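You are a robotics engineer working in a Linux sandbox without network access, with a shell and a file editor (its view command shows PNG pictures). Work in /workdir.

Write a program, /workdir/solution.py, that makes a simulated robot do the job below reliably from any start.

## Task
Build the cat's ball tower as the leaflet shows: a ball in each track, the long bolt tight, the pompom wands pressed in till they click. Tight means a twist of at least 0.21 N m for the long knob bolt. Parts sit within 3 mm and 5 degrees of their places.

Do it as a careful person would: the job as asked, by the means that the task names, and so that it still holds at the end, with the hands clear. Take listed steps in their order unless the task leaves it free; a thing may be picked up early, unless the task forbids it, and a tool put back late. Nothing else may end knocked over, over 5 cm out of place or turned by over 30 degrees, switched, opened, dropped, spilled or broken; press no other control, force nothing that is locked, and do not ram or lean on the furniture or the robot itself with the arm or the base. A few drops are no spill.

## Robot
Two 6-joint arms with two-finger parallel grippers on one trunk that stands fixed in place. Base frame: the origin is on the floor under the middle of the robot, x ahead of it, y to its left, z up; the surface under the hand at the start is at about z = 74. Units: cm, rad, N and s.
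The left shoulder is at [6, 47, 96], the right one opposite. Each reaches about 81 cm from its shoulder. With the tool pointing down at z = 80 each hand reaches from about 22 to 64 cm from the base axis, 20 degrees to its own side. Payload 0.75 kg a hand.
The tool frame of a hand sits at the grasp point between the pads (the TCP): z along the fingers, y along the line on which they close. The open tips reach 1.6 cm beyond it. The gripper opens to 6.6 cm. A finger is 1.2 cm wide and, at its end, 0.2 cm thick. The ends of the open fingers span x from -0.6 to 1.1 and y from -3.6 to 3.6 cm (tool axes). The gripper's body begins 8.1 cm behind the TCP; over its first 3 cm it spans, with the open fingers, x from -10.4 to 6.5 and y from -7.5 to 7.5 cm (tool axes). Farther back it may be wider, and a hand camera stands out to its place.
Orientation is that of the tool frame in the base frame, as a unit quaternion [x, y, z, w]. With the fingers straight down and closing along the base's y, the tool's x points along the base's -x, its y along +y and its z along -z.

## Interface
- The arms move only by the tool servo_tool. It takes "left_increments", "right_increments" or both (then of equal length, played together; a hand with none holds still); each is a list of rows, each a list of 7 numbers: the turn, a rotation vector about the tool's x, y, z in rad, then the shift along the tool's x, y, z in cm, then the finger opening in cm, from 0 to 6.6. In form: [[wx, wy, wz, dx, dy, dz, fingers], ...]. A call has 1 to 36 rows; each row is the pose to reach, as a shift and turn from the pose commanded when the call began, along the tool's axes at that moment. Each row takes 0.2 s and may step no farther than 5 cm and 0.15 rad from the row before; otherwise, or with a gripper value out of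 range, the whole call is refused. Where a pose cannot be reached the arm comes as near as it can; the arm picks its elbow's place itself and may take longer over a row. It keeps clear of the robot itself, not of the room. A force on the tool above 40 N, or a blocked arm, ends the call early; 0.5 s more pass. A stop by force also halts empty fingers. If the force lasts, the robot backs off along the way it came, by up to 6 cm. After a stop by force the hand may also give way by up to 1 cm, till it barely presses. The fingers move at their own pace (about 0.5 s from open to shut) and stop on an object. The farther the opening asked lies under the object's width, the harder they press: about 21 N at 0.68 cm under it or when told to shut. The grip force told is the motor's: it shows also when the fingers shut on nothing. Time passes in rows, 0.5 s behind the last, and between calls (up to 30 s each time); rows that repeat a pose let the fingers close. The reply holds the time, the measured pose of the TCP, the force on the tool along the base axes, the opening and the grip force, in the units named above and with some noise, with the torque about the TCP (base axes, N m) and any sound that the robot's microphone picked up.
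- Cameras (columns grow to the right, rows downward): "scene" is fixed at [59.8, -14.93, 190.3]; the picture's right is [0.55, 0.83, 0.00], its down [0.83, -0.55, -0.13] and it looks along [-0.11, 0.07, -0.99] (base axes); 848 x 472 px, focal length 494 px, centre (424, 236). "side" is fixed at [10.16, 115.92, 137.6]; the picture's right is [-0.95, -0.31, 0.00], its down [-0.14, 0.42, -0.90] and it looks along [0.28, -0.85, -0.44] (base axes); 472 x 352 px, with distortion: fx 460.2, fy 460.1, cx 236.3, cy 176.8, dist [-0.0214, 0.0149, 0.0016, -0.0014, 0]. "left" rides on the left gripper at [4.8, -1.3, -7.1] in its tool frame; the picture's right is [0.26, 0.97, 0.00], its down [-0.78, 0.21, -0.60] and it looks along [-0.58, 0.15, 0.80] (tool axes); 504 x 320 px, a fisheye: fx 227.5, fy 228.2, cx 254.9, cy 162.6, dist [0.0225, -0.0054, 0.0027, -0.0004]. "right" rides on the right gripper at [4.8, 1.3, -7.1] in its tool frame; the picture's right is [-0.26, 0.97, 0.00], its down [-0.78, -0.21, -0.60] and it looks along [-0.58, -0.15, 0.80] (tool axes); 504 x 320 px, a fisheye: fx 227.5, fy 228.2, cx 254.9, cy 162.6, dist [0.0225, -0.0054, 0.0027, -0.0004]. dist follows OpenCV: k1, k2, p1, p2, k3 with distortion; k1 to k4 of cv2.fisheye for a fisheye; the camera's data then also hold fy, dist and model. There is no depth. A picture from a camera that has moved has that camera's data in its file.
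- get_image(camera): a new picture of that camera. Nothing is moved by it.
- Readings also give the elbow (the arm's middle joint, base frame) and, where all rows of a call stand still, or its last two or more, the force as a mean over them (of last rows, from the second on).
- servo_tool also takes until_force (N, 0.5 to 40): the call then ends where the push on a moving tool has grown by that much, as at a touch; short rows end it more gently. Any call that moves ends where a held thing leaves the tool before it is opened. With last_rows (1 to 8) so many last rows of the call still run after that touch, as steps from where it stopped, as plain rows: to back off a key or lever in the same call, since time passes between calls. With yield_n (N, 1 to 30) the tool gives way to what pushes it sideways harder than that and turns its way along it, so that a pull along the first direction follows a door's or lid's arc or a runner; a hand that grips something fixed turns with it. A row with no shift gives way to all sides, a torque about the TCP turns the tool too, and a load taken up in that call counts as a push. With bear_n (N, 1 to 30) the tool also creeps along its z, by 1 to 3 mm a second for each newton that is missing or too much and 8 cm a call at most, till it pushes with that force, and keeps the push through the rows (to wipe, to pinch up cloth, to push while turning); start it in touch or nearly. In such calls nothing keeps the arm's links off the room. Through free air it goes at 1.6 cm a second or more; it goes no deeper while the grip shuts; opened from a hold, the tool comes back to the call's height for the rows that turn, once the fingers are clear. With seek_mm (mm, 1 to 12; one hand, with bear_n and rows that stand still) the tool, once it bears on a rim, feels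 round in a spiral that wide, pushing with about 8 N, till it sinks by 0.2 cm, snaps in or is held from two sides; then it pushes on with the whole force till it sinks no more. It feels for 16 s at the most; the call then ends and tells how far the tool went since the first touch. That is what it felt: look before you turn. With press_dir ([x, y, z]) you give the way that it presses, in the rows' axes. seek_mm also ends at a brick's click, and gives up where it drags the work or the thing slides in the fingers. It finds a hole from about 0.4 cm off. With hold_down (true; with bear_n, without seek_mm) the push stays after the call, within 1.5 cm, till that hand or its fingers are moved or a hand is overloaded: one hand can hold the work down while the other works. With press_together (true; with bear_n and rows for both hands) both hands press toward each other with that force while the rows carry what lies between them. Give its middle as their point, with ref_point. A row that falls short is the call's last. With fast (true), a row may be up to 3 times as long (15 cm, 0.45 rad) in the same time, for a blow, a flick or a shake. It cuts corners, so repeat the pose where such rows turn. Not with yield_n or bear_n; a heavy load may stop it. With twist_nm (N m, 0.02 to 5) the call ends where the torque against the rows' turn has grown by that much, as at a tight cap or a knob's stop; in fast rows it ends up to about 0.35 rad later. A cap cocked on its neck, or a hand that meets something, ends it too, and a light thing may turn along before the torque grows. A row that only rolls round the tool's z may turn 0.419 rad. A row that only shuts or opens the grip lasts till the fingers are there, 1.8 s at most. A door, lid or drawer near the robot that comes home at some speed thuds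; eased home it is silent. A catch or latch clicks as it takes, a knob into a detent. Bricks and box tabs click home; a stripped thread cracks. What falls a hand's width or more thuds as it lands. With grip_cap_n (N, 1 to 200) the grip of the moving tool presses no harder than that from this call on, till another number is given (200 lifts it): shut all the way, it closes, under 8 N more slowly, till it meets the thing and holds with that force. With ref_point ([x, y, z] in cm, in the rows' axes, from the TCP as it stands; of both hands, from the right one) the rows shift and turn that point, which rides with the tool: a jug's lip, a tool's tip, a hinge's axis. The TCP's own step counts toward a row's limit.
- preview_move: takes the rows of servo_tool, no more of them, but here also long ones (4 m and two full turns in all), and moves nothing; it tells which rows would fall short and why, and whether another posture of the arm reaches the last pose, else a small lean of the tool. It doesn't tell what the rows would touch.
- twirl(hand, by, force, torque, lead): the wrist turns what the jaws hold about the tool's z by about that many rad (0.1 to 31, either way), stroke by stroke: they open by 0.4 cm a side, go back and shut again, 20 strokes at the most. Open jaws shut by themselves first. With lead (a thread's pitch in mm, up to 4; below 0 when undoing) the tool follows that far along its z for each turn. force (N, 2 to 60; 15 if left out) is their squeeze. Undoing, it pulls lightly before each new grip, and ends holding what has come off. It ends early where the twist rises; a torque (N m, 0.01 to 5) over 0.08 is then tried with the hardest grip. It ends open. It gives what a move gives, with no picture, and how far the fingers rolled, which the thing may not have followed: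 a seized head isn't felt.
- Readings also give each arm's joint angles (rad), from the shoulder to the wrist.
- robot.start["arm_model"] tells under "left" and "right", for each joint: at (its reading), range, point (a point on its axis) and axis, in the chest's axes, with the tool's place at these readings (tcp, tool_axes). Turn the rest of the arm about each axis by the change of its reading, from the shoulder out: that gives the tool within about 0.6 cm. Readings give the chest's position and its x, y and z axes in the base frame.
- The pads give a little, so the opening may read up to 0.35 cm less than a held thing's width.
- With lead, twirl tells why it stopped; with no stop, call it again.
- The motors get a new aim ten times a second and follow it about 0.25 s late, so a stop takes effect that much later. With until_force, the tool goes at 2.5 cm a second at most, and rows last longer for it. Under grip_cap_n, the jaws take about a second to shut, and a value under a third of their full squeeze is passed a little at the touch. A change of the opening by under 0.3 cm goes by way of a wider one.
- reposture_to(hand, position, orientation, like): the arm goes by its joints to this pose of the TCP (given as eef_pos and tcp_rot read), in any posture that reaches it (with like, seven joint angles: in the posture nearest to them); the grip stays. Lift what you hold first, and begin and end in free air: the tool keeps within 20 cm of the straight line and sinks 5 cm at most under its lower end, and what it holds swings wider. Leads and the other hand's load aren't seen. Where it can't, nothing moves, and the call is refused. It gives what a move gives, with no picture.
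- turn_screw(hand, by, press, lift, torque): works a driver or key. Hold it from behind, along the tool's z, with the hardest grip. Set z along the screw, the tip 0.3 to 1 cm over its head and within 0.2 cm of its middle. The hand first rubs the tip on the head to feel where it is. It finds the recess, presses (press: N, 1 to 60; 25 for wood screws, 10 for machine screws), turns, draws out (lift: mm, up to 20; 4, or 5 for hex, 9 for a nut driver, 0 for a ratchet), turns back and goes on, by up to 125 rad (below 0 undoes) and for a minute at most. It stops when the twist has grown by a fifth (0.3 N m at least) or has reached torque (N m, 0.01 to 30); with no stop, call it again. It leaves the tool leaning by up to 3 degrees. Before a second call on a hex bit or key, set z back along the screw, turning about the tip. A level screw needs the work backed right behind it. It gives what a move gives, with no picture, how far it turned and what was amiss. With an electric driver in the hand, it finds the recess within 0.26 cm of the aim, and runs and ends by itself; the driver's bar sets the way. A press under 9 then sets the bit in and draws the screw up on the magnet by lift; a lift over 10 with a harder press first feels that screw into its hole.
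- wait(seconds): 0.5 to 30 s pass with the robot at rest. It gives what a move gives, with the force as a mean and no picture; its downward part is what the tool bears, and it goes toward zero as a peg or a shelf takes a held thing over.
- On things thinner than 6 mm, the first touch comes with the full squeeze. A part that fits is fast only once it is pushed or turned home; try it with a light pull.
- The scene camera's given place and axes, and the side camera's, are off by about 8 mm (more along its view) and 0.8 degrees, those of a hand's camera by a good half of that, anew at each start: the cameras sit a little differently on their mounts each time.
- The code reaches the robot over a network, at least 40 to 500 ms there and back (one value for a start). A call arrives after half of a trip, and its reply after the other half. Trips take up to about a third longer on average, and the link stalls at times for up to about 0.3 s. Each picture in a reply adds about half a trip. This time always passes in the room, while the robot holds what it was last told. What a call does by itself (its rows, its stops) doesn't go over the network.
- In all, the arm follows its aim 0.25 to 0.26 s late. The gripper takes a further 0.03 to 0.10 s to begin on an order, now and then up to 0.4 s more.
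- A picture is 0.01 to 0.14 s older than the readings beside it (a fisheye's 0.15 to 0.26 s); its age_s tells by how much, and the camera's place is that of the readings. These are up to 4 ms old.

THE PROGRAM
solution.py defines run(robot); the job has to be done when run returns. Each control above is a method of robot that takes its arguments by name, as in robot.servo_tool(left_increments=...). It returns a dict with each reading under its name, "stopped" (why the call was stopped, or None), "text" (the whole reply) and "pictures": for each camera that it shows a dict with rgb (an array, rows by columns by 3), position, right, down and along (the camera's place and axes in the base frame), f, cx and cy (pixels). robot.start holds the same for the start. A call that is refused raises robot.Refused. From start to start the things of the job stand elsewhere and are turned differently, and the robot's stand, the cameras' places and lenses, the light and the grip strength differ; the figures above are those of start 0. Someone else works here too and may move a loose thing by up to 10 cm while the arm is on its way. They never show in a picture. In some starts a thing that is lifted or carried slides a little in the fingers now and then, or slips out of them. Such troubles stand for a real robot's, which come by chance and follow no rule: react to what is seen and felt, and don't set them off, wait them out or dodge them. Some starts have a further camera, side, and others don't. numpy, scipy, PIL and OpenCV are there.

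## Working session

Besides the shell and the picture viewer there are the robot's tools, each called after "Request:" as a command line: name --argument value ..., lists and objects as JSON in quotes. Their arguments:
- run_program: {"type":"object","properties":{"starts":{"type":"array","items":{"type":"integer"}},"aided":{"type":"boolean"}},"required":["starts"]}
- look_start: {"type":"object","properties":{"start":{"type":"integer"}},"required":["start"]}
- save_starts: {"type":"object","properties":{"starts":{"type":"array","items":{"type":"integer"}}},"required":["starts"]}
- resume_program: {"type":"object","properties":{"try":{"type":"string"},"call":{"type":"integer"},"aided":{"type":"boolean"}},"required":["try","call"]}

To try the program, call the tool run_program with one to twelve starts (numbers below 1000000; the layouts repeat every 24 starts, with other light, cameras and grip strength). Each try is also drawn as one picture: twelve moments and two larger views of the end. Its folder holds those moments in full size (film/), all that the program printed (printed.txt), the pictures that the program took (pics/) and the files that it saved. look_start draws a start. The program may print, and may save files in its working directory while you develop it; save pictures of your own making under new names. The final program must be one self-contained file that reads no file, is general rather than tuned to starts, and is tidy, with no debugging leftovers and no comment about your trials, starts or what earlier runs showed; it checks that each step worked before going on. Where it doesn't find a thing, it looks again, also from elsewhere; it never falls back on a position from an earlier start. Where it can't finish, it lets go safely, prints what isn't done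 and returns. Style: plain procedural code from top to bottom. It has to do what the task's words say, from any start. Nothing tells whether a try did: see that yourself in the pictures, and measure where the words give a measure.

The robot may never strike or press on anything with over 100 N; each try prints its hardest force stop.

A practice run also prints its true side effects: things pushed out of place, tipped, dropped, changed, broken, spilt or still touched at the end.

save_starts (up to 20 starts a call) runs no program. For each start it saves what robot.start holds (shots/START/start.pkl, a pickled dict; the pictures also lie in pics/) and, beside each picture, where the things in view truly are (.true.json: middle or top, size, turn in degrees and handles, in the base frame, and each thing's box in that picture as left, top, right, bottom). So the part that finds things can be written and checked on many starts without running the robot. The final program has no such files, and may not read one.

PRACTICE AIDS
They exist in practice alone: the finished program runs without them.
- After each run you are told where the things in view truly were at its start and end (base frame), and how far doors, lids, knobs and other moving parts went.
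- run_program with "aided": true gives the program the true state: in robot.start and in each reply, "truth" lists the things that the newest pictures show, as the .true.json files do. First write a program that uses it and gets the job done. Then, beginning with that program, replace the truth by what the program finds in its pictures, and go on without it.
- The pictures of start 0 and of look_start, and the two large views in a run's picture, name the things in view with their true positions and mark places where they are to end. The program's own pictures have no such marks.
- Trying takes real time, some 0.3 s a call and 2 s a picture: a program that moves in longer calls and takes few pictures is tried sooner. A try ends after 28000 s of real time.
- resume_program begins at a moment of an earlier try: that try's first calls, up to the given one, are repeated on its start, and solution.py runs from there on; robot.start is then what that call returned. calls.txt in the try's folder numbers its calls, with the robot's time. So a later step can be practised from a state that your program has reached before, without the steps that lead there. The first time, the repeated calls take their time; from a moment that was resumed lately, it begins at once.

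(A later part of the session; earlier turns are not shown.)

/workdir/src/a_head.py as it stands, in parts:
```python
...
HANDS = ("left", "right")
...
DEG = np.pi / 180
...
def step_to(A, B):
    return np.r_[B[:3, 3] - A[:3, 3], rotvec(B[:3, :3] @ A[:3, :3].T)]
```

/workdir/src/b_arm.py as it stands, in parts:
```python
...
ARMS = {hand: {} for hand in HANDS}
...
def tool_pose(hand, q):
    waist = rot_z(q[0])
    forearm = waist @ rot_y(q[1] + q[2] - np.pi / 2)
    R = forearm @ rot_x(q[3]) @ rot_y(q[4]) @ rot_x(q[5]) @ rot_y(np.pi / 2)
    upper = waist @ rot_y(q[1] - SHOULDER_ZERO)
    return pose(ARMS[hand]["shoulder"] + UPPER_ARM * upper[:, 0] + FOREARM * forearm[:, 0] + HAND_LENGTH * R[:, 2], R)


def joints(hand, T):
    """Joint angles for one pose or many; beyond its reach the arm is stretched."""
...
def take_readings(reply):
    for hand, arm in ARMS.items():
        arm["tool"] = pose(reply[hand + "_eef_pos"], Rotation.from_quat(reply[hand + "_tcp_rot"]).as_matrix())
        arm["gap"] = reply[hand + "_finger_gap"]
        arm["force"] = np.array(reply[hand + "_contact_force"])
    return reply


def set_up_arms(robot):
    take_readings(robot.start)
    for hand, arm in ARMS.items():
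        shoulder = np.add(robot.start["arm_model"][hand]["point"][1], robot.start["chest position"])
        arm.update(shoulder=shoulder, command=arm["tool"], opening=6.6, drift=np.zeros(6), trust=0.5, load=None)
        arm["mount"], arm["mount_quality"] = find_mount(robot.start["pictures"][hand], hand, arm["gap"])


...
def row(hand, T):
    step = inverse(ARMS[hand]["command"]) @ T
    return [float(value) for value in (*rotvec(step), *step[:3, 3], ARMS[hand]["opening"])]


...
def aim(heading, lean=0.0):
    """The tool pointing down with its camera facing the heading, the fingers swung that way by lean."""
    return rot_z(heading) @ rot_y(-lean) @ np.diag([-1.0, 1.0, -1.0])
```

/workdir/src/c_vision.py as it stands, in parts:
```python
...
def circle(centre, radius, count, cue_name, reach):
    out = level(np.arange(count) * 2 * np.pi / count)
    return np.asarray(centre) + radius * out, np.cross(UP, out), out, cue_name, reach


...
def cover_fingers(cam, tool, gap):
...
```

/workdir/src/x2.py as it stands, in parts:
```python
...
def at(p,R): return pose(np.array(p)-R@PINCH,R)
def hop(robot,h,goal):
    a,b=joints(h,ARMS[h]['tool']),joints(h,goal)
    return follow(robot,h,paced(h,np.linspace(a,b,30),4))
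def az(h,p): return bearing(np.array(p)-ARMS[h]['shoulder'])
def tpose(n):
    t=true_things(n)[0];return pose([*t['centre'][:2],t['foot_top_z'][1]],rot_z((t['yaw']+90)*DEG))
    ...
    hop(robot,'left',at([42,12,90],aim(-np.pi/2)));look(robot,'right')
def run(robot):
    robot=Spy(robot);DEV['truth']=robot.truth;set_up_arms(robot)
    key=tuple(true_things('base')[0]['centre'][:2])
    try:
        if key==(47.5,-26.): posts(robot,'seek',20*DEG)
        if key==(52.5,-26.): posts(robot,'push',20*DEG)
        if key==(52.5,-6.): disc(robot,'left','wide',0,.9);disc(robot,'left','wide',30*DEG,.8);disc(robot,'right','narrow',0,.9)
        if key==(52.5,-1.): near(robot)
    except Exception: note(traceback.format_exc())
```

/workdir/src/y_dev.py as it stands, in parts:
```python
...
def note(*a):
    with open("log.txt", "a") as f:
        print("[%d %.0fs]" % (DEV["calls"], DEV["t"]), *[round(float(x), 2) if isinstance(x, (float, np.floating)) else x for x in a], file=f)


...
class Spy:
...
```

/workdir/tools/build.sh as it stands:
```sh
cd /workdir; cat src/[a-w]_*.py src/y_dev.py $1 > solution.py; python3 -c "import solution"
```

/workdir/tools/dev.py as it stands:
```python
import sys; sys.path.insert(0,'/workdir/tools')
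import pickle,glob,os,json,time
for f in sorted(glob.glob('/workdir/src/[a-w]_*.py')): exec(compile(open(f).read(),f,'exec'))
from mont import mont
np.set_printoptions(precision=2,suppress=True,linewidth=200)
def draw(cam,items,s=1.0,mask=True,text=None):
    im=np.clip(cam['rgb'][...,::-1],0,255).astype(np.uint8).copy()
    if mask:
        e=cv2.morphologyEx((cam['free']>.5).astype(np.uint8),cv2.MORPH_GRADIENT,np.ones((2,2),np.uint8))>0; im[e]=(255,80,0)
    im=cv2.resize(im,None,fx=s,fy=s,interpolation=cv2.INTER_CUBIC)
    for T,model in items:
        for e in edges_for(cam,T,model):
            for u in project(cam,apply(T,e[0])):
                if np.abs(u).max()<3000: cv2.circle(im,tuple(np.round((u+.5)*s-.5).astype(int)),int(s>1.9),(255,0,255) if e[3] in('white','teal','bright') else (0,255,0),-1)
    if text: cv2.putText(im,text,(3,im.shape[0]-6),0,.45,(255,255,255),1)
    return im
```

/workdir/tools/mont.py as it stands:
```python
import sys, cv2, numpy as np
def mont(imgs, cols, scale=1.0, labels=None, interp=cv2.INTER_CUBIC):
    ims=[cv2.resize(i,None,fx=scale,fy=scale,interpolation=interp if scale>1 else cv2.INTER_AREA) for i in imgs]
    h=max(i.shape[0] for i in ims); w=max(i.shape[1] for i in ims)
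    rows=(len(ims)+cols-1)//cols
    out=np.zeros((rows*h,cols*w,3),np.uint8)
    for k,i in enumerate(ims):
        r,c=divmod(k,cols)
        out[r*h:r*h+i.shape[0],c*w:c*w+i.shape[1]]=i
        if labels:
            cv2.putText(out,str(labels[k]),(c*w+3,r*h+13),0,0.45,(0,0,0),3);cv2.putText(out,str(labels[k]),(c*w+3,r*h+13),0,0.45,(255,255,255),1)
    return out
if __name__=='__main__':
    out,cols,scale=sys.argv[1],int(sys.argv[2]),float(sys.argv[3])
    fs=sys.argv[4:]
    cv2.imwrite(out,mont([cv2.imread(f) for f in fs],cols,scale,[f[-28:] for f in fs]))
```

Request:
run_program --starts '[0,10]' --aided true

```text
start 0: the program ran to its end; ended at 187 s after 80 calls; force stops 0; side effects: tower roof is still touched; picture: runs/006_start0/film.png
truly, at the start (base frame, cm): ball tower base middle [52.5, -6.0, 75.4], turned -90.0 degrees; wide ball track middle [56.5, 27.8, 75.9], turned -90.0 degrees; narrow ball track middle [58.8, -41.2, 75.9], turned -89.0 degrees; tower roof middle [38.9, -29.2, 76.7], turned -2.0 degrees; tower post middle [42.4, 43.0, 76.4], turned 97.0 degrees; tower post middle [32.3, 15.6, 76.4], turned -65.0 degrees; tower post middle [31.3, 20.0, 76.4], turned -11.0 degrees; tower post middle [38.5, 31.9, 77.3], turned 90.0 degrees; tower post middle [36.1, -10.0, 76.4], turned -161.0 degrees; tower post middle [37.4, 43.6, 76.4], turned -148.0 degrees; tower post middle [30.8, 32.0, 76.4], turned 21.0 degrees; tower post middle [39.0, 15.4, 77.3], turned -95.0 degrees; tower post middle [56.2, 15.5, 77.3], turned 101.0 degrees; cat ball middle [44.1, 9.7, 76.7], turned -35.0 degrees; cat ball middle [33.5, -3.8, 75.8], turned 175.0 degrees; cat ball middle [51.5, 11.4, 76.7], turned -94.0 degrees
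truly, at the end (base frame, cm): ball tower base middle [52.5, -6.0, 75.4], turned -90.0 degrees; wide ball track middle [56.5, 27.8, 75.9], turned -90.0 degrees; narrow ball track middle [58.8, -41.2, 75.9], turned -89.0 degrees; tower roof middle [41.9, -8.4, 98.9], turned -42.0 degrees; tower post middle [42.4, 43.0, 76.4], turned 97.0 degrees; tower post middle [32.3, 15.6, 76.4], turned -65.0 degrees; tower post middle [31.3, 20.0, 76.4], turned -11.0 degrees; tower post middle [38.5, 31.9, 77.3], turned 90.0 degrees; tower post middle [36.1, -10.0, 76.4], turned -161.0 degrees; tower post middle [37.4, 43.6, 76.4], turned -148.0 degrees; tower post middle [30.8, 32.0, 76.4], turned 21.0 degrees; tower post middle [39.0, 15.4, 77.3], turned -95.0 degrees; tower post middle [56.2, 15.5, 77.3], turned 101.0 degrees; cat ball middle [44.1, 9.7, 76.7], turned -35.0 degrees; cat ball middle [33.5, -3.8, 75.8], turned 175.0 degrees; cat ball middle [51.5, 11.4, 76.7], turned -94.0 degrees

start 10: the program ran to its end; ended at 112 s after 85 calls; force stops 0; side effects: tower post2 is still touched; picture: runs/006_start10/film.png
truly, at the start (base frame, cm): ball tower base middle [47.5, -26.0, 75.4], turned -90.0 degrees; wide ball track middle [51.5, 7.8, 75.9], turned -90.0 degrees; narrow ball track middle [51.9, -61.5, 75.9], turned -90.0 degrees; tower roof middle [35.5, -48.9, 76.7], turned -90.0 degrees; tower post middle [27.6, 11.8, 76.4], turned 80.0 degrees; tower post middle [32.3, 22.8, 76.4], turned -96.0 degrees; tower post middle [32.5, -21.9, 76.4], turned 162.0 degrees; tower post middle [33.9, 5.1, 77.3], turned 120.0 degrees; tower post middle [29.2, -14.9, 76.4], turned 138.0 degrees; tower post middle [28.3, 25.7, 76.4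], turned -109.0 degrees; tower post middle [36.1, 22.9, 76.4], turned 40.0 degrees; tower post middle [36.1, -6.1, 77.3], turned -48.0 degrees; tower post middle [26.5, 3.9, 76.4], turned -153.0 degrees; cat ball middle [56.6, -6.0, 76.7], turned -134.0 degrees; cat ball middle [51.0, -7.7, 76.9], turned 90.0 degrees; cat ball middle [43.5, -7.7, 76.9], turned 90.0 degrees
truly, at the end (base frame, cm): ball tower base middle [47.5, -26.0, 75.4], turned -90.0 degrees; wide ball track middle [51.5, 7.8, 75.9], turned -90.0 degrees; narrow ball track middle [51.9, -61.5, 75.9], turned -90.0 degrees; tower roof middle [35.5, -48.9, 76.7], turned -90.0 degrees; tower post middle [27.6, 11.8, 76.4], turned 80.0 degrees; tower post middle [32.3, 22.8, 76.4], turned -96.0 degrees; tower post middle [50.0, -26.0, 80.5], turned 144.0 degrees; tower post middle [33.9, 5.1, 77.3], turned 120.0 degrees; tower post middle [29.2, -14.9, 76.4], turned 138.0 degrees; tower post middle [28.3, 25.7, 76.4], turned -109.0 degrees; tower post middle [36.1, 22.9, 76.4], turned 40.0 degrees; tower post middle [36.1, -6.1, 77.3], turned -48.0 degrees; tower post middle [26.5, 3.9, 76.4], turned -153.0 degrees; cat ball middle [56.6, -6.0, 76.7], turned -134.0 degrees; cat ball middle [51.0, -7.7, 76.9], turned 90.0 degrees; cat ball middle [43.5, -7.7, 76.9], turned 90.0 degrees
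```

```bash
cd /workdir; grep -E "off|tip-hole|!!|Error" runs/006_start10/log.txt | cut -c1-170; grep -vE "look|settle" runs/006_start0/log.txt | cut -c1-200; P=runs/006_start0/pics; python3 tools/mont.py v/a.png 4 1 $(ls $P/*_right.png $P/*_left.png | grep -v 000_ | sort -t/ -k4)
```

```text
[14 20s] off (0, 0)
[18 26s]    tip-hole [-0.21 -0.25  0.69] B [ 47.51 -25.75  76.72] 0.91 0.95 [-0.5 -1.   2.9]
[24 34s]    tip-hole [ 0.22  0.07 -0.17] B [ 47.51 -25.72  76.73] 0.8 0.93 [-0.5 -2.2 10.7]
[25 36s] off (0.12, 0)
[28 39s]    tip-hole [0.05 0.11 0.67] B [ 47.51 -25.75  76.73] 0.8 0.94 [-1.1 -1.6  2.9]
[34 46s]    tip-hole [ 0.07  0.04 -0.59] B [ 47.48 -25.7   76.73] 0.67 0.96 [-1.2  0.1  4.8]
[35 48s] off (0, 0.12)
[39 53s]    tip-hole [-0.02  0.06  0.64] B [ 47.52 -25.74  76.74] 0.89 0.94 [0.9 0.3 4.2]
[42 56s]    tip-hole [-0.03  0.05 -0.6 ] B [ 47.46 -25.69  76.74] 0.59 0.93 [-7.  -2.7  4.3]
[43 59s] off (0, -0.2)
[46 61s]    tip-hole [ 0.24 -0.14  0.67] B [ 47.48 -25.79  76.69] 0.84 0.94 [-8.7 -4.3  1.5]
[52 69s]    tip-hole [ 0.53 -0.09  0.13] B [ 47.5  -25.71  76.7 ] 0.86 0.95 [-2.4 -3.  14.5]
[53 71s] off (-0.2, 0)
[58 76s]    tip-hole [-0.21 -0.13  0.59] B [ 47.52 -25.75  76.71] 0.9 0.94 [ 7.5  2.9 -4.9]
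[64 84s]    tip-hole [-0.01  0.   -0.6 ] B [ 47.47 -25.69  76.72] 0.6 0.94 [1.  0.8 4. ]
[65 86s] off (0, 0.3)
[70 92s]    tip-hole [-0.26  0.08  0.5 ] B [ 47.5  -25.72  76.74] 0.87 0.93 [ 5.2  3.7 -5.3]
[74 97s]    tip-hole [0.14 0.12 0.04] B [ 47.51 -25.7   76.72] 0.85 0.94 [-3.6 -1.6 13. ]
[75 99s] off (0.3, 0)
[78 102s]    tip-hole [0.26 0.08 0.53] B [ 47.49 -25.74  76.72] 0.88 0.95 [ 9.4  4.9 -5.3]
[84 109s]    tip-hole [0.15 0.11 0.07] B [ 47.52 -25.73  76.71] 0.88 0.93 [-3.5 -1.  13.5]
[1 4s] left [[ -0.05   1.     0.02   6.95]
 [  1.     0.05   0.    24.03]
 [  0.     0.02  -1.   105.76]
 [  0.     0.     0.     1.  ]]
[2 8s] right [[ -0.05  -1.     0.01   6.91]
 [ -1.     0.05  -0.   -23.92]
 [ -0.    -0.01  -1.   105.87]
 [  0.     0.     0.     1.  ]]
[61 158s] gap 2.86
```

View /workdir/v/a.png

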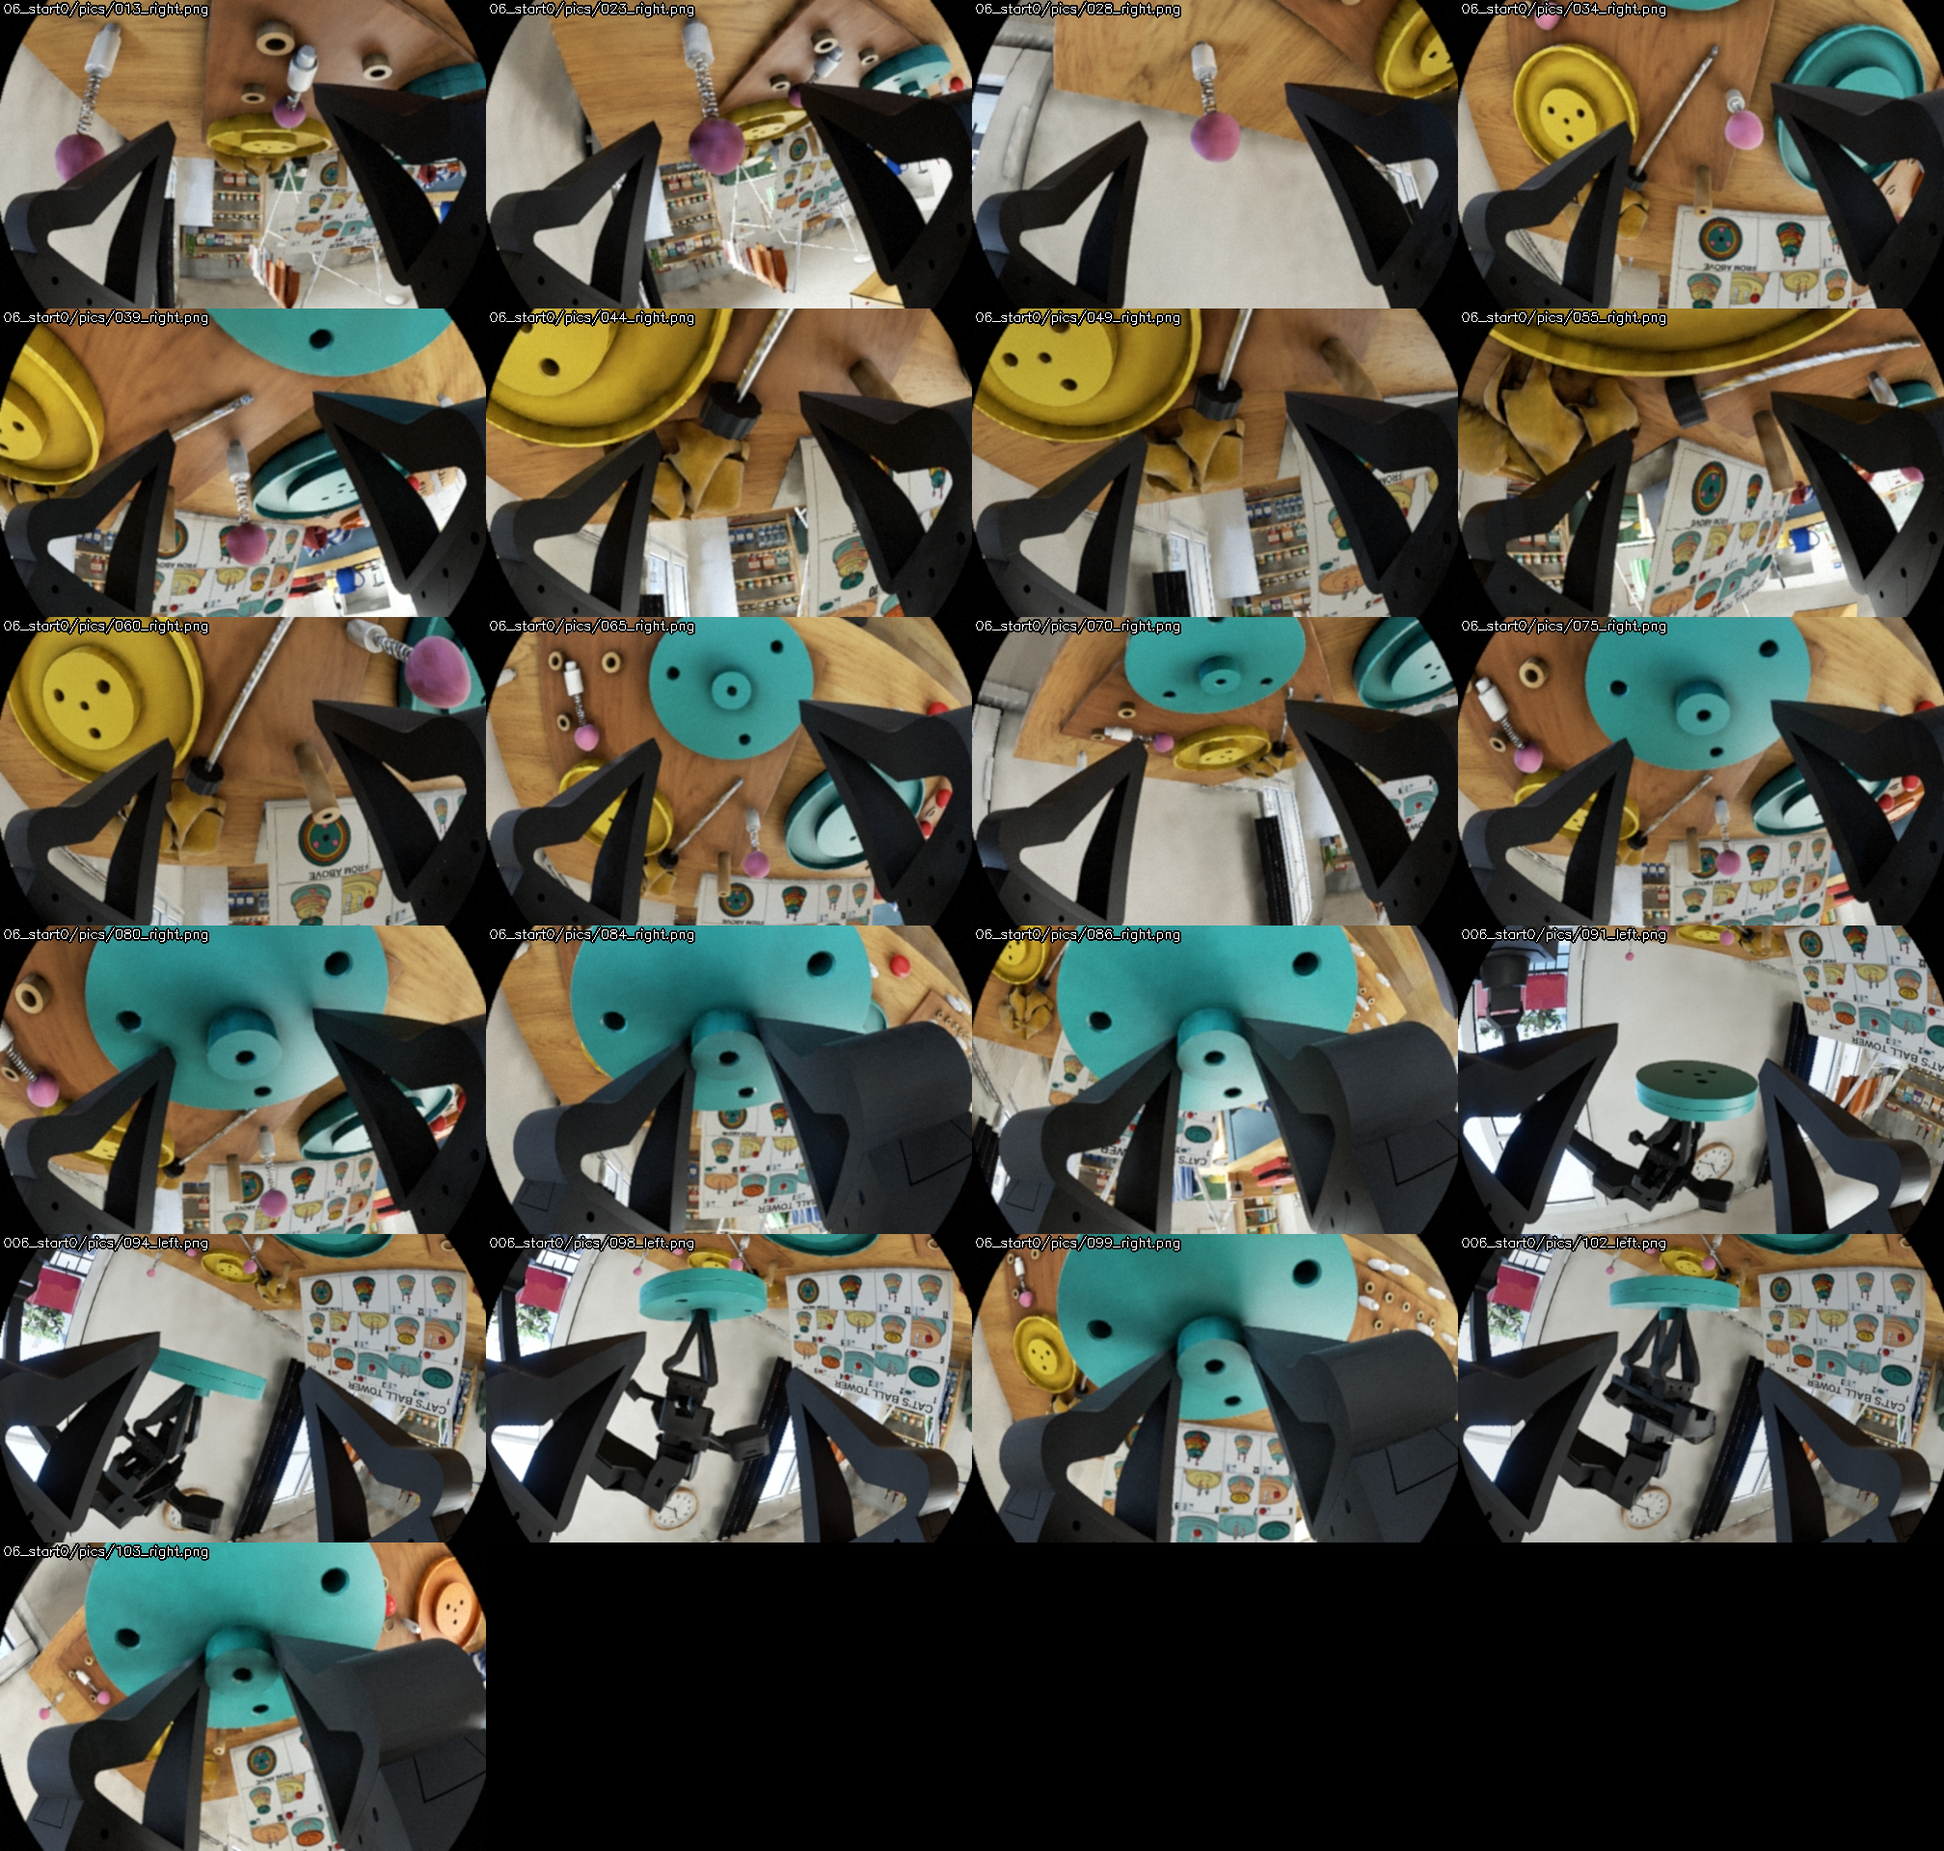

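```bash
cd /workdir && grep -E "settle" runs/006_start10/log.txt | sed 's/settle right//' | cut -c1-40 | paste - - - - | head -16; head -c 600 runs/006_start10/calls.txt; ls runs/004_start10; grep -E "!!|seek|down" runs/005_start10/log.txt | cut -c1-330 | head -14
```

```text
[4 8s]  [-0.07  0.24 -0.01]	[5 9s]  [0.07 0.1  0.01]	[6 10s]  [0.12 0.05 0.02]	[7 12s]  [-0.02  0.2   0.09]
[9 14s]  [0.07 0.03 0.04]	[15 23s]  [-0.07 -0.33 -0.22]	[16 24s]  [-0.1   0.   -0.07]	[17 26s]  [ 0.05 -0.05  0.01]
[19 28s]  [ 0.04 -0.14 -0.06]	[20 29s]  [-0.17 -0.06 -0.11]	[21 30s]  [0.25 0.06 0.27]	[22 32s]  [ 0.   -0.    0.17]
[26 37s]  [-0.3  -0.22 -0.48]	[27 39s]  [-0.01 -0.05 -0.08]	[29 40s]  [-0.09  0.1  -0.05]	[30 42s]  [0.17 0.06 0.18]
[31 43s]  [0.07 0.17 0.15]	[32 44s]  [ 0.07 -0.02  0.09]	[36 50s]  [-0.07 -0.17 -0.23]	[37 52s]  [-0.1  -0.   -0.07]
[38 53s]  [-0.08  0.02 -0.04]	[40 54s]  [-0.01  0.06 -0.02]	[44 60s]  [ 0.06  0.1  -0.06]	[45 61s]  [-0.09 -0.   -0.05]
[47 63s]  [0.06 0.01 0.11]	[48 64s]  [ 0.08 -0.01  0.11]	[49 66s]  [0.14 0.15 0.06]	[50 67s]  [-0.14 -0.04 -0.07]
[54 73s]  [ 0.04  0.18 -0.13]	[55 74s]  [ 0.11 -0.    0.1 ]	[56 75s]  [-0.17  0.08 -0.01]	[57 76s]  [-0.01 -0.    0.01]
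[59 78s]  [0.06 0.09 0.01]	[60 79s]  [ 0.09 -0.06  0.1 ]	[61 80s]  [-0.06  0.    0.06]	[62 82s]  [ 0.02 -0.08  0.02]
[66 88s]  [-0.25 -0.1  -0.09]	[67 89s]  [0.15 0.29 0.15]	[68 90s]  [ 0.09 -0.33  0.02]	[69 92s]  [0.16 0.15 0.06]
[71 94s]  [-0.12 -0.05 -0.11]	[72 95s]  [-0.03 -0.02 -0.03]	[76 100s]  [-0.23 -0.1  -0.14]	[77 102s]  [-0.01  0.05  0.06]
[79 104s]  [ 0.11 -0.08  0.04]	[80 105s]  [-0.06 -0.05  0.01]	[81 106s]  [-0.15  0.04 -0.  ]	[82 107s]  [0.06 0.03 0.07]
1 3.0 s servo_tool
2 5.2 s servo_tool
3 5.5 s get_image
4 7.7 s servo_tool
5 9.1 s servo_tool
6 10.4 s servo_tool
7 11.8 s servo_tool
8 12.1 s get_image
9 13.5 s servo_tool
10 14.9 s servo_tool
11 15.2 s get_image
12 17.6 s servo_tool
13 20.1 s servo_tool
14 20.4 s get_image
15 22.9 s servo_tool
16 24.2 s servo_tool
17 25.7 s servo_tool
18 25.9 s get_image
19 27.5 s servo_tool
20 28.9 s servo_tool
21 30.3 s servo_tool
22 31.6 s servo_tool
23 33.6 s servo_tool
24 33.8 s get_image
25 35.7 s servo_tool
26 37.2 s servo_tool
27 38.6 s servo_tool
28 38.8 s get_image
29 40.3 s servo_tool
30 41.5 s secalls.txt
film
film.png
log.pkl
pics
printed.txt
solution.py
[24 34s] down [ 0.07  0.1  -0.17] [1.3 0.1 4.3]
[25 35s] down [ 0.1   0.07 -0.59] [2.  1.2 3.8]
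[27 53s]   !! servo_tool {'the right tool went since the first touch': [0.09, -0.04, -0.04]}
[27 53s] seek [ 0.3   0.11 -0.95] [-14.   -3.8  12.9]
[61 99s] down [ 0.2  -0.03 -0.13] [0.4 1.  7.6]
[62 101s] down [ 0.32  0.15 -0.15] [-10.9  -7.4  11.2]
[64 104s]   !! servo_tool {'stopped': 'stopped in row 5 (right hand): it sank and bears again, or is held from two sides; the commanded pose is now the measured one', 'the right tool went since the first touch': [-0.16, -0.09, -0.7]}
[64 104s] seek [ 0.17  0.16 -0.83] [-3.7 -2.1 -0.4]
[100 153s] down [ 0.14  0.   -0.  ] [-3.3  0.  11.1]
[101 155s] down [ 0.25  0.11 -0.04] [-8.2 -2.5 15.7]
[103 166s]   !! servo_tool {'stopped': 'stopped in row 5 (right hand): it sank and bears again, or is held from two sides; the commanded pose is now the measured one', 'the right tool went since the first touch': [-0.23, -0.13, -0.06]}
[103 166s] seek [-0.04  0.06 -0.78] [-4.4 -2.2  4.1]
```

```bash
cd /workdir && python3 - <<'E'
s=open('src/x2.py').read()
head=s[:s.index('def tpose(')]
open('src/x4.py','w').write(head+'''
def run(robot):
    robot=Spy(robot);set_up_arms(robot);L=[]
    def cmd(Q,tag,n=1):
        rows={}
        for h in HANDS:
            T=tool_pose(h,Q[h]);rows[h+'_increments']=[row(h,T)]*n;ARMS[h]['command']=T
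        r=take_readings(robot.servo_tool(**rows))
        for h in HANDS: L.append((tag,h,r['time_s'],Q[h].copy(),np.array(r[h+'_joint angles']),joints(h,ARMS[h]['tool']),ARMS[h]['tool'],ARMS[h]['force'],r[h+'_wrist_torque']))
    try:
        Q0={}
        for h,p,lean in(('right',[50,-20,92],20),('left',[62,12,92],40)):
            g=at(p,aim(az(h,p),lean*DEG));hop(robot,h,g);Q0[h]=joints(h,g)
        step=np.array([1,2.5,1.5,1.5,1.5,1.5])/1000
        k=0
        for n,sg in((20,1),(34,-1),(34,1)):
            for i in range(n):
                k+=sg;cmd({h:Q0[h]+k*step for h in HANDS},'stair')
        for i in range(4): cmd({h:Q0[h]+k*step for h in HANDS},'hold',5)
        rng=np.random.default_rng(0);k=np.full(6,float(k))
        for i in range(70):
            k=np.clip(k+rng.choice([-1,1],6)*rng.uniform(2,24,6),-25,25);cmd({h:Q0[h]+k*step for h in HANDS},'rand',2)
    except Exception: note(traceback.format_exc())
    pickle.dump(L,open('L.pkl','wb'))
''')
E
sh tools/build.sh src/x4.py
```

```text
(no output)
```

Request:
run_program --starts '[10]' --aided true

```text
start 10: the program ran to its end; ended at 112 s after 105 calls; force stops 0; side effects: none; picture: runs/007_start10/film.png
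truly, at the start (base frame, cm): ball tower base middle [47.5, -26.0, 75.4], turned -90.0 degrees; wide ball track middle [51.5, 7.8, 75.9], turned -90.0 degrees; narrow ball track middle [51.9, -61.5, 75.9], turned -90.0 degrees; tower roof middle [35.5, -48.9, 76.7], turned -90.0 degrees; tower post middle [27.6, 11.8, 76.4], turned 80.0 degrees; tower post middle [32.3, 22.8, 76.4], turned -96.0 degrees; tower post middle [32.5, -21.9, 76.4], turned 162.0 degrees; tower post middle [33.9, 5.1, 77.3], turned 120.0 degrees; tower post middle [29.2, -14.9, 76.4], turned 138.0 degrees; tower post middle [28.3, 25.7, 76.4], turned -109.0 degrees; tower post middle [36.1, 22.9, 76.4], turned 40.0 degrees; tower post middle [36.1, -6.1, 77.3], turned -48.0 degrees; tower post middle [26.5, 3.9, 76.4], turned -153.0 degrees; cat ball middle [56.6, -6.0, 76.7], turned -134.0 degrees; cat ball middle [51.0, -7.7, 76.9], turned 90.0 degrees; cat ball middle [43.5, -7.7, 76.9], turned 90.0 degrees
truly, at the end (base frame, cm): ball tower base middle [47.5, -26.0, 75.4], turned -90.0 degrees; wide ball track middle [51.5, 7.8, 75.9], turned -90.0 degrees; narrow ball track middle [51.9, -61.5, 75.9], turned -90.0 degrees; tower roof middle [35.5, -48.9, 76.7], turned -90.0 degrees; tower post middle [27.6, 11.8, 76.4], turned 80.0 degrees; tower post middle [32.3, 22.8, 76.4], turned -96.0 degrees; tower post middle [32.5, -21.9, 76.4], turned 162.0 degrees; tower post middle [33.9, 5.1, 77.3], turned 120.0 degrees; tower post middle [29.2, -14.9, 76.4], turned 138.0 degrees; tower post middle [28.3, 25.7, 76.4], turned -109.0 degrees; tower post middle [36.1, 22.9, 76.4], turned 40.0 degrees; tower post middle [36.1, -6.1, 77.3], turned -48.0 degrees; tower post middle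 [26.5, 3.9, 76.4], turned -153.0 degrees; cat ball middle [56.6, -6.0, 76.7], turned -134.0 degrees; cat ball middle [51.0, -7.7, 76.9], turned 90.0 degrees; cat ball middle [43.5, -7.7, 76.9], turned 90.0 degrees
```

```bash
cd /workdir; python3 -c "import matplotlib" ; cat > /tmp/p.py <<'E'
import sys; sys.path.insert(0,'/workdir/tools')
from dev import *
L=pickle.load(open(glob.glob('runs/007*/L.pkl')[0],'rb'))
ims=[]
for h in HANDS:
    R=[l for l in L if l[1]==h]
    C=np.array([l[3] for l in R]);Q=np.array([l[5] for l in R]);tag=[l[0] for l in R]
    n=sum(t!='rand' for t in tag)
    for j in range(6):
        im=np.full((260,300,3),255,np.uint8);s=[5,1.8,3,3,3,3][j]*1000
        P=[(int(150+(c-C[0,j])*s),int(130-(q-Q[:,j].mean())*s)) for c,q in zip(C[:,j],Q[:,j])]
        cv2.polylines(im,[np.array(P[:n])],False,(0,0,0),1)
        for k in range(n,len(P)):
            d=Q[k,j]-Q[k-1,j];cv2.circle(im,P[k],2,(0,0,255) if d>.0015 else (255,0,0) if d<-.0015 else (0,200,0),-1)
        ims.append(im)
        d=np.diff(Q[:,j])*1000;e=(C-Q)[1:,j]*1000;k=np.arange(len(d))
        print(h,j,*['%s %.1f+-%.1f'%(nm,e[m].mean(),e[m].std()) for nm,m in(('stair up',(k<n)&(d>.7)),('down',(k<n)&(d<-.7)),('rand up',(k>=n)&(d>2)),('down',(k>=n)&(d<-2)))])
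    print((Q[:n,1]-Q[0,1]).round(4)*1000)
cv2.imwrite('v/a.png',mont(ims,6))
E
python3 /tmp/p.py
```

```text
left 0 stair up -0.1+-1.4 down -4.5+-1.1 rand up -0.9+-0.1 down -7.3+-1.9
left 1 stair up 10.3+-5.5 down -23.8+-8.7 rand up 9.3+-2.0 down -29.8+-1.1
left 2 stair up -6.8+-4.8 down -5.4+-4.6 rand up -1.1+-0.0 down -8.8+-4.8
left 3 stair up 14.2+-4.0 down 18.2+-4.4 rand up 17.0+-4.6 down 18.0+-2.8
left 4 stair up -0.0+-4.0 down 2.1+-4.3 rand up 4.4+-4.6 down 0.5+-7.2
left 5 stair up -6.9+-5.2 down -4.5+-5.2 rand up -5.8+-4.8 down -8.4+-6.5
[ 0.   5.4  6.7 10.2 10.8 14.7 14.1 16.8 18.5 20.3 26.4 27.1 31.2 31.1 34.2 37.3 38.4 39.2 43.6 48.7 49.7 49.4 49.5 49.6 49.9 49.3 49.2 49.7 48.3 48.  48.8 48.5 47.9 46.8 47.5 45.7 45.2 40.2 38.5
 38.3 32.3 31.6 30.5 26.7 25.8 23.3 23.8 18.5 17.4 11.1  8.7  8.7  1.7  1.3  1.3  0.4  0.6  0.1 -0.2 -0.6 -1.7 -1.6 -0.9 -0.8 -1.8 -2.3 -1.4 -1.9 -1.3 -1.3  7.1  7.4  8.8 10.4 14.4 15.7 18.4 22.5
 26.7 29.5 30.9 32.1 31.8 33.7 41.4 41.9 42.7 43.9 43.6 44.6 45.5 45.7]
right 0 stair up 0.0+-1.6 down -2.3+-0.9 rand up 1.0+-1.6 down -5.9+-1.8
right 1 stair up 1.1+-12.0 down -25.3+-14.8 rand up 8.6+-0.0 down -33.0+-1.6
right 2 stair up 3.8+-3.5 down 2.9+-3.7 rand up 3.4+-4.8 down -7.4+-3.1
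right 3 stair up 1.1+-2.3 down 4.6+-2.5 rand up 6.7+-3.1 down 0.9+-4.0
right 4 stair up -5.2+-3.8 down -4.5+-4.3 rand up -1.2+-3.2 down -6.8+-3.1
right 5 stair up -2.1+-4.3 down -1.7+-3.6 rand up -2.7+-3.3 down -9.3+-7.3
[ 0.  -1.5 -1.  -2.  -0.5  1.8  7.2  7.2  8.9 10.9 13.3 13.9 15.  16.3 22.8 22.7 25.9 28.4 29.3 32.4 32.1 32.  32.  32.2 30.7 33.2 32.7 31.6 30.7 31.8 31.7 32.5 32.2 31.3 32.1 29.9 30.4 29.2 28.1
 28.6 26.4 24.2 22.4 21.5 19.2 10.1 10.2  7.7  4.1  3.6  2.2  3.  -0.2  0.1 -2.8 -2.3 -3.5 -4.3 -4.8 -3.8 -4.5 -5.6 -6.2 -5.6 -5.4 -4.6 -4.6 -5.2 -5.9 -5.6 -5.1 -4.8 -1.1  1.5  6.9  6.5  9.3 11.7
 12.5 14.5 19.7 25.8 24.7 28.4 30.2 30.7 33.2 37.  37.  37.3 37.6 38.1]Traceback (most recent call last):
  File "<string>", line 1, in <module>
    import matplotlib
ModuleNotFoundError: No module named 'matplotlib'
```

```bash
cd /workdir && tail -2 runs/007*/log.txt | cut -c1-200; cat > /tmp/p.py <<'E'
import sys; sys.path.insert(0,'/workdir/tools')
from dev import *
L=pickle.load(open(glob.glob('runs/007*/L.pkl')[0],'rb'))
ims=[]
ARMS['left']['shoulder']=np.array([6.01,46.99,96.01]);ARMS['right']['shoulder']=np.array([6.01,-47.01,96.01])
for h in HANDS:
    R=[l for l in L if l[1]==h]
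    C=np.array([l[3] for l in R]);Q=np.array([l[5] for l in R]);J=np.array([l[4] for l in R])[:,[0,1,3,4,5,6]];tag=[l[0] for l in R]
    sg=np.sign([np.corrcoef(J[:,j],Q[:,j])[0,1] for j in range(6)]);J=J*sg
    print(sg,(J-Q).mean(0)*1000,(J-Q).std(0)*1000)
    d=np.array([step_to(tool_pose(h,j),l[6]) for j,l in zip(J,R)]);print('fk-read',d.mean(0)*[10,10,10,1e3,1e3,1e3],d.std(0)*[10,10,10,1e3,1e3,1e3])
    n=sum(t!='rand' for t in tag)
    for j in range(6):
        im=np.full((260,250,3),255,np.uint8);s=[5,1.8,3,3,3,3][j]*1000
        for X,col in((Q,(200,200,200)),(J,(0,0,0))):
            P=[(int(110+(c-C[0,j])*s),int(130-(q-X[:,j].mean())*s)) for c,q in zip(C[:,j],X[:,j])]
            cv2.polylines(im,[np.array(P[:n])],False,col,1)
        for k in range(n,len(P)):
            d=Q[k,j]-Q[k-1,j];cv2.circle(im,P[k],2,(0,0,255) if d>.0015 else (255,0,0) if d<-.0015 else (0,200,0),-1)
        ims.append(im)
cv2.imwrite('v/a.png',mont(ims,6))
E
python3 /tmp/p.py
```

```text
Refused: row 1 steps farther than a row can; nothing moved

[-1.  1.  1. -1.  1. -1.] [-0.11  0.74 -1.29  0.24  1.54  0.69] [0.57 0.82 1.45 1.75 1.65 2.03]
fk-read [ 0.    0.15 -0.06 -1.07 -0.52  0.74] [0.23 0.32 0.49 1.11 1.2  1.15]
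[1. 1. 1. 1. 1. 1.] [-0.23  0.62 -0.99  0.02  1.24 -0.97] [0.68 0.88 1.17 1.16 1.46 1.51]
fk-read [-0.09  0.18 -0.14  0.7  -0.59 -0.69] [0.24 0.32 0.38 0.97 1.35 1.22]
```

View /workdir/v/a.png

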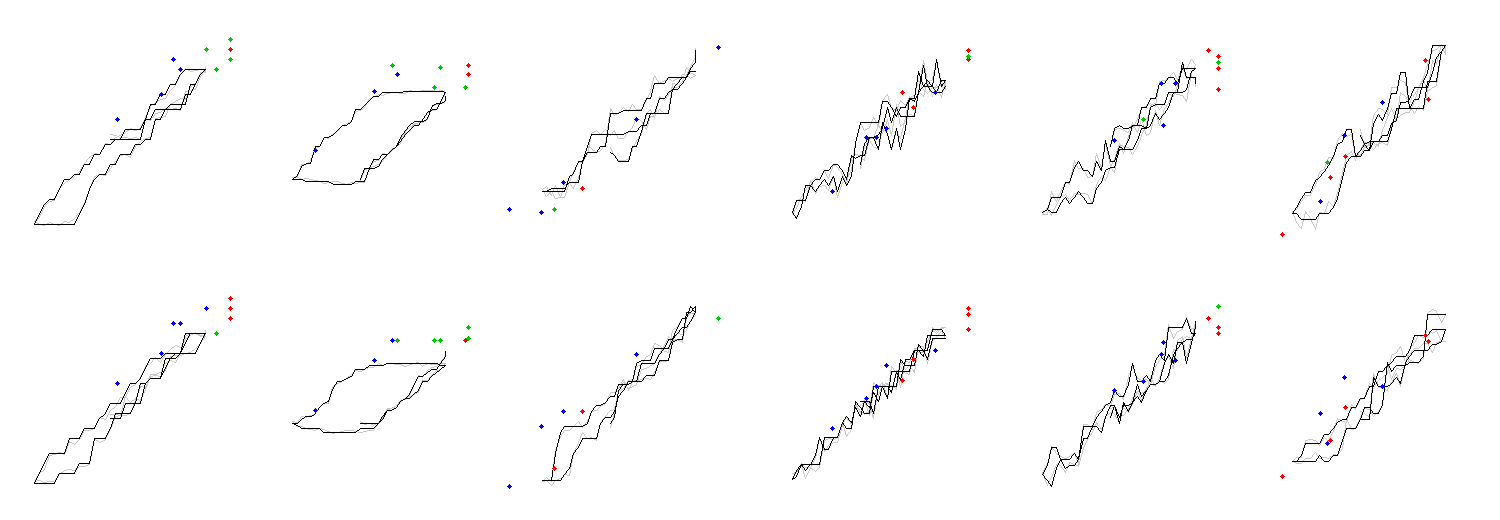

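```bash
cd /workdir && cat > /tmp/p.py <<'E'
import sys; sys.path.insert(0,'/workdir/tools')
from dev import *
L=pickle.load(open(glob.glob('runs/007*/L.pkl')[0],'rb'))
ARMS['left']['shoulder']=np.array([6.01,46.99,96.01]);ARMS['right']['shoulder']=np.array([6.01,-47.01,96.01])
np.set_printoptions(precision=1)
for h in HANDS[1:]:
    R=[l for l in L if l[1]==h]
    for a,b in list(zip(R,R[1:]))[74:92]:
        print(b[0],round(b[2]-a[2],2),(b[5]-a[5])*1000,(b[4]-a[4])[[0,1,3,4,5,6]]*1000,step_to(tool_pose(h,b[3]),b[6])*[10,10,10,1e3,1e3,1e3])
for h in HANDS:
    R=[l for l in L if l[1]==h][:88]
    e=np.array([l[5]-l[3] for l in R])*1000;e-=e.mean(0)
    for j in(2,3,4,5): print(h,j,[round(np.corrcoef(e[:-k,j],e[k:,j])[0,1],2) for k in range(1,8)])
    print(np.corrcoef(np.diff(e,axis=0).T))
E
python3 /tmp/p.py | sed 's/np.float64//g'
```

```text
stair 0.9 [-0.1 -0.4  0.8 10.5 -0.7 -5.3] [ 0.  0.  0.  9. -4. -3.] [ 1.3  1.2  4.7  7.  -7.8 -1.1]
stair 1.0 [ 2.5  2.8  0.3 -2.   1.2  3.5] [1. 2. 2. 0. 2. 2.] [  1.5   1.6   5.    5.4 -10.1  -0.3]
stair 1.0 [ 0.   2.4 -0.5  2.   4.1 -0.4] [0. 3. 0. 0. 2. 0.] [ 1.8  1.3  5.6  5.1 -9.8  0.5]
stair 0.9 [ 0.4  0.8  2.4 -2.5 -2.7  1.6] [0. 2. 0. 0. 0. 0.] [  2.8   0.9   6.3   4.6 -16.    1.2]
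stair 1.2 [ 1.9  2.   3.7 -0.2  2.5  2. ] [4. 2. 5. 0. 1. 1.] [  2.1   0.6   5.8   2.  -14.5   2.2]
stair 0.9 [ 0.5  5.2 -0.1  8.5  5.3 -1.3] [0. 5. 0. 7. 6. 0.] [ 1.3  1.2  4.7  4.3 -7.3  1.9]
stair 1.0 [-0.4  6.1  0.3  0.5  2.  -0.1] [0. 5. 0. 0. 3. 0.] [ 1.9  0.5  3.2  1.6 -5.5  2.5]
stair 0.9 [ 1.8 -1.1  6.9  0.2 -3.9  1.7] [ 1.  0.  6.  0. -3.  2.] [ 1.4  0.4  3.6  2.5 -9.2  3.6]
stair 1.0 [ 3.4  3.7  0.1 -5.5  9.4 15. ] [ 4.  2.  1. -3.  7. 14.] [ 0.4 -0.1  3.  -4.1 -4.1 -4.3]
stair 1.2 [ 0.7  1.8 -0.8  7.7  1.1  1.2] [0. 2. 0. 7. 0. 0.] [ 0.6  1.1  4.1  2.4 -3.9 -6.7]
stair 0.9 [-0.1  0.5  8.2  0.9 -6.8 -0.7] [ 0.  0.  9.  0. -7.  0.] [ 0.7  0.3  3.3  3.4 -7.6 -5.6]
stair 0.9 [-0.7  2.5  1.4  1.8  6.3 -3.5] [0. 3. 0. 0. 7. 0.] [ 0.4 -0.8  3.1  0.1 -4.2 -2.4]
stair 1.0 [ 0.5  3.8 -0.2 -2.1  5.3  2.1] [0. 4. 2. 0. 5. 0.] [ 0.6 -1.6  2.8 -4.3 -3.  -2. ]
hold 1.7 [ 0.2  0.   1.4 -0.  -1.4  0.2] [ 0.  2. -2.  0.  2.  0.] [ 0.4 -1.6  2.4 -4.3 -3.  -2. ]
hold 1.8 [ 0.2  0.3 -0.1 -0.1 -0.2  0.2] [0. 0. 0. 0. 0. 0.] [ 0.4 -1.5  2.3 -4.3 -3.  -2. ]
hold 1.7 [ 0.2  0.3 -0.1 -0.1 -0.2  0.2] [0. 0. 0. 0. 0. 0.] [ 0.4 -1.4  2.2 -4.3 -3.  -2. ]
hold 1.8 [ 0.2  0.4  0.  -0.  -0.5  0.2] [0. 1. 0. 0. 0. 0.] [ 0.4 -1.3  2.  -4.3 -3.  -2. ]
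rand 1.3 [  0.8  12.6  -0.7 -17.2 -21.3 -22.3] [  0.  13.  -2. -16. -23. -24.] [ 1.6 -0.4  4.3  1.1 -2.2 -4.6]
left 2 [(0.82), (0.7), (0.6), (0.49), (0.47), (0.34), (0.28)]
left 3 [(0.54), (0.48), (0.38), (0.21), (0.1), (0.1), (-0.01)]
left 4 [(0.63), (0.58), (0.46), (0.35), (0.41), (0.25), (0.19)]
left 5 [(0.77), (0.61), (0.45), (0.28), (0.11), (-0.07), (-0.18)]
[[ 1.   0.3  0.1 -0.6  0.2  0.6]
 [ 0.3  1.  -0.2  0.1  0.6  0. ]
 [ 0.1 -0.2  1.  -0.1 -0.6  0.1]
 [-0.6  0.1 -0.1  1.  -0.  -0.7]
 [ 0.2  0.6 -0.6 -0.   1.   0.1]
 [ 0.6  0.   0.1 -0.7  0.1  1. ]]
right 2 [(0.77), (0.57), (0.47), (0.45), (0.34), (0.3), (0.25)]
right 3 [(-0.12), (-0.11), (-0.24), (0.22), (0.1), (-0.17), (0.03)]
right 4 [(0.6), (0.44), (0.45), (0.29), (0.2), (0.24), (0.22)]
right 5 [(0.61), (0.44), (0.31), (0.33), (0.25), (0.16), (0.22)]
[[ 1.   0.1 -0.1 -0.6  0.1  0.8]
 [ 0.1  1.  -0.4 -0.   0.4  0.2]
 [-0.1 -0.4  1.  -0.  -0.6 -0.1]
 [-0.6 -0.  -0.   1.   0.  -0.7]
 [ 0.1  0.4 -0.6  0.   1.   0.2]
 [ 0.8  0.2 -0.1 -0.7  0.2  1. ]]
```

```bash
cd /workdir && cat >> tools/dev.py <<'E'
def unpickle(f):
    out=[]
    if not os.path.exists(f): return out
    with open(f,'rb') as F:
        while True:
            try: out.append(pickle.load(F))
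            except Exception: return out
def rundir(r): return r if os.path.isdir(r) else sorted(glob.glob('/workdir/runs/'+r.replace('_','_start')))[0]
def recam(d):
    raw=cv2.imdecode(d['png'],1);cam=dict(d,raw=raw,rgb=cv2.GaussianBlur(raw[...,::-1].astype(np.float32),(0,0),.6),cues={})
    cam['free']=np.ones(raw.shape[:2],np.float32)
    if 'tool' in d: cover_fingers(cam,d['tool'],d['gap'])
    return cam
def looks(r): return {d['n']:d for d in unpickle(rundir(r)+'/looks.pkl')}
ARMS['left']['shoulder']=np.array([6.01,46.99,96.01]);ARMS['right']['shoulder']=np.array([6.01,-47.01,96.01])
E
cat > /tmp/p.py <<'E'
import sys; sys.path.insert(0,'/workdir/tools')
from dev import *
L=looks('006_0');ims=[]
for n,x,y in((1,60,10),(1,265,30),(2,175,10),(3,190,35),(12,20,50),(6,205,55),(7,215,50),(8,195,50),(5,185,60),(4,215,30)):
    im=cv2.resize(recam(L[n])['raw'][y:y+100,x:x+100],None,fx=3,fy=3,interpolation=cv2.INTER_CUBIC);ims.append(((im/255.)**.7*255).astype(np.uint8))
cv2.imwrite('v/a.png',mont(ims,5))
E
python3 /tmp/p.py
```

```text
(no output)
```

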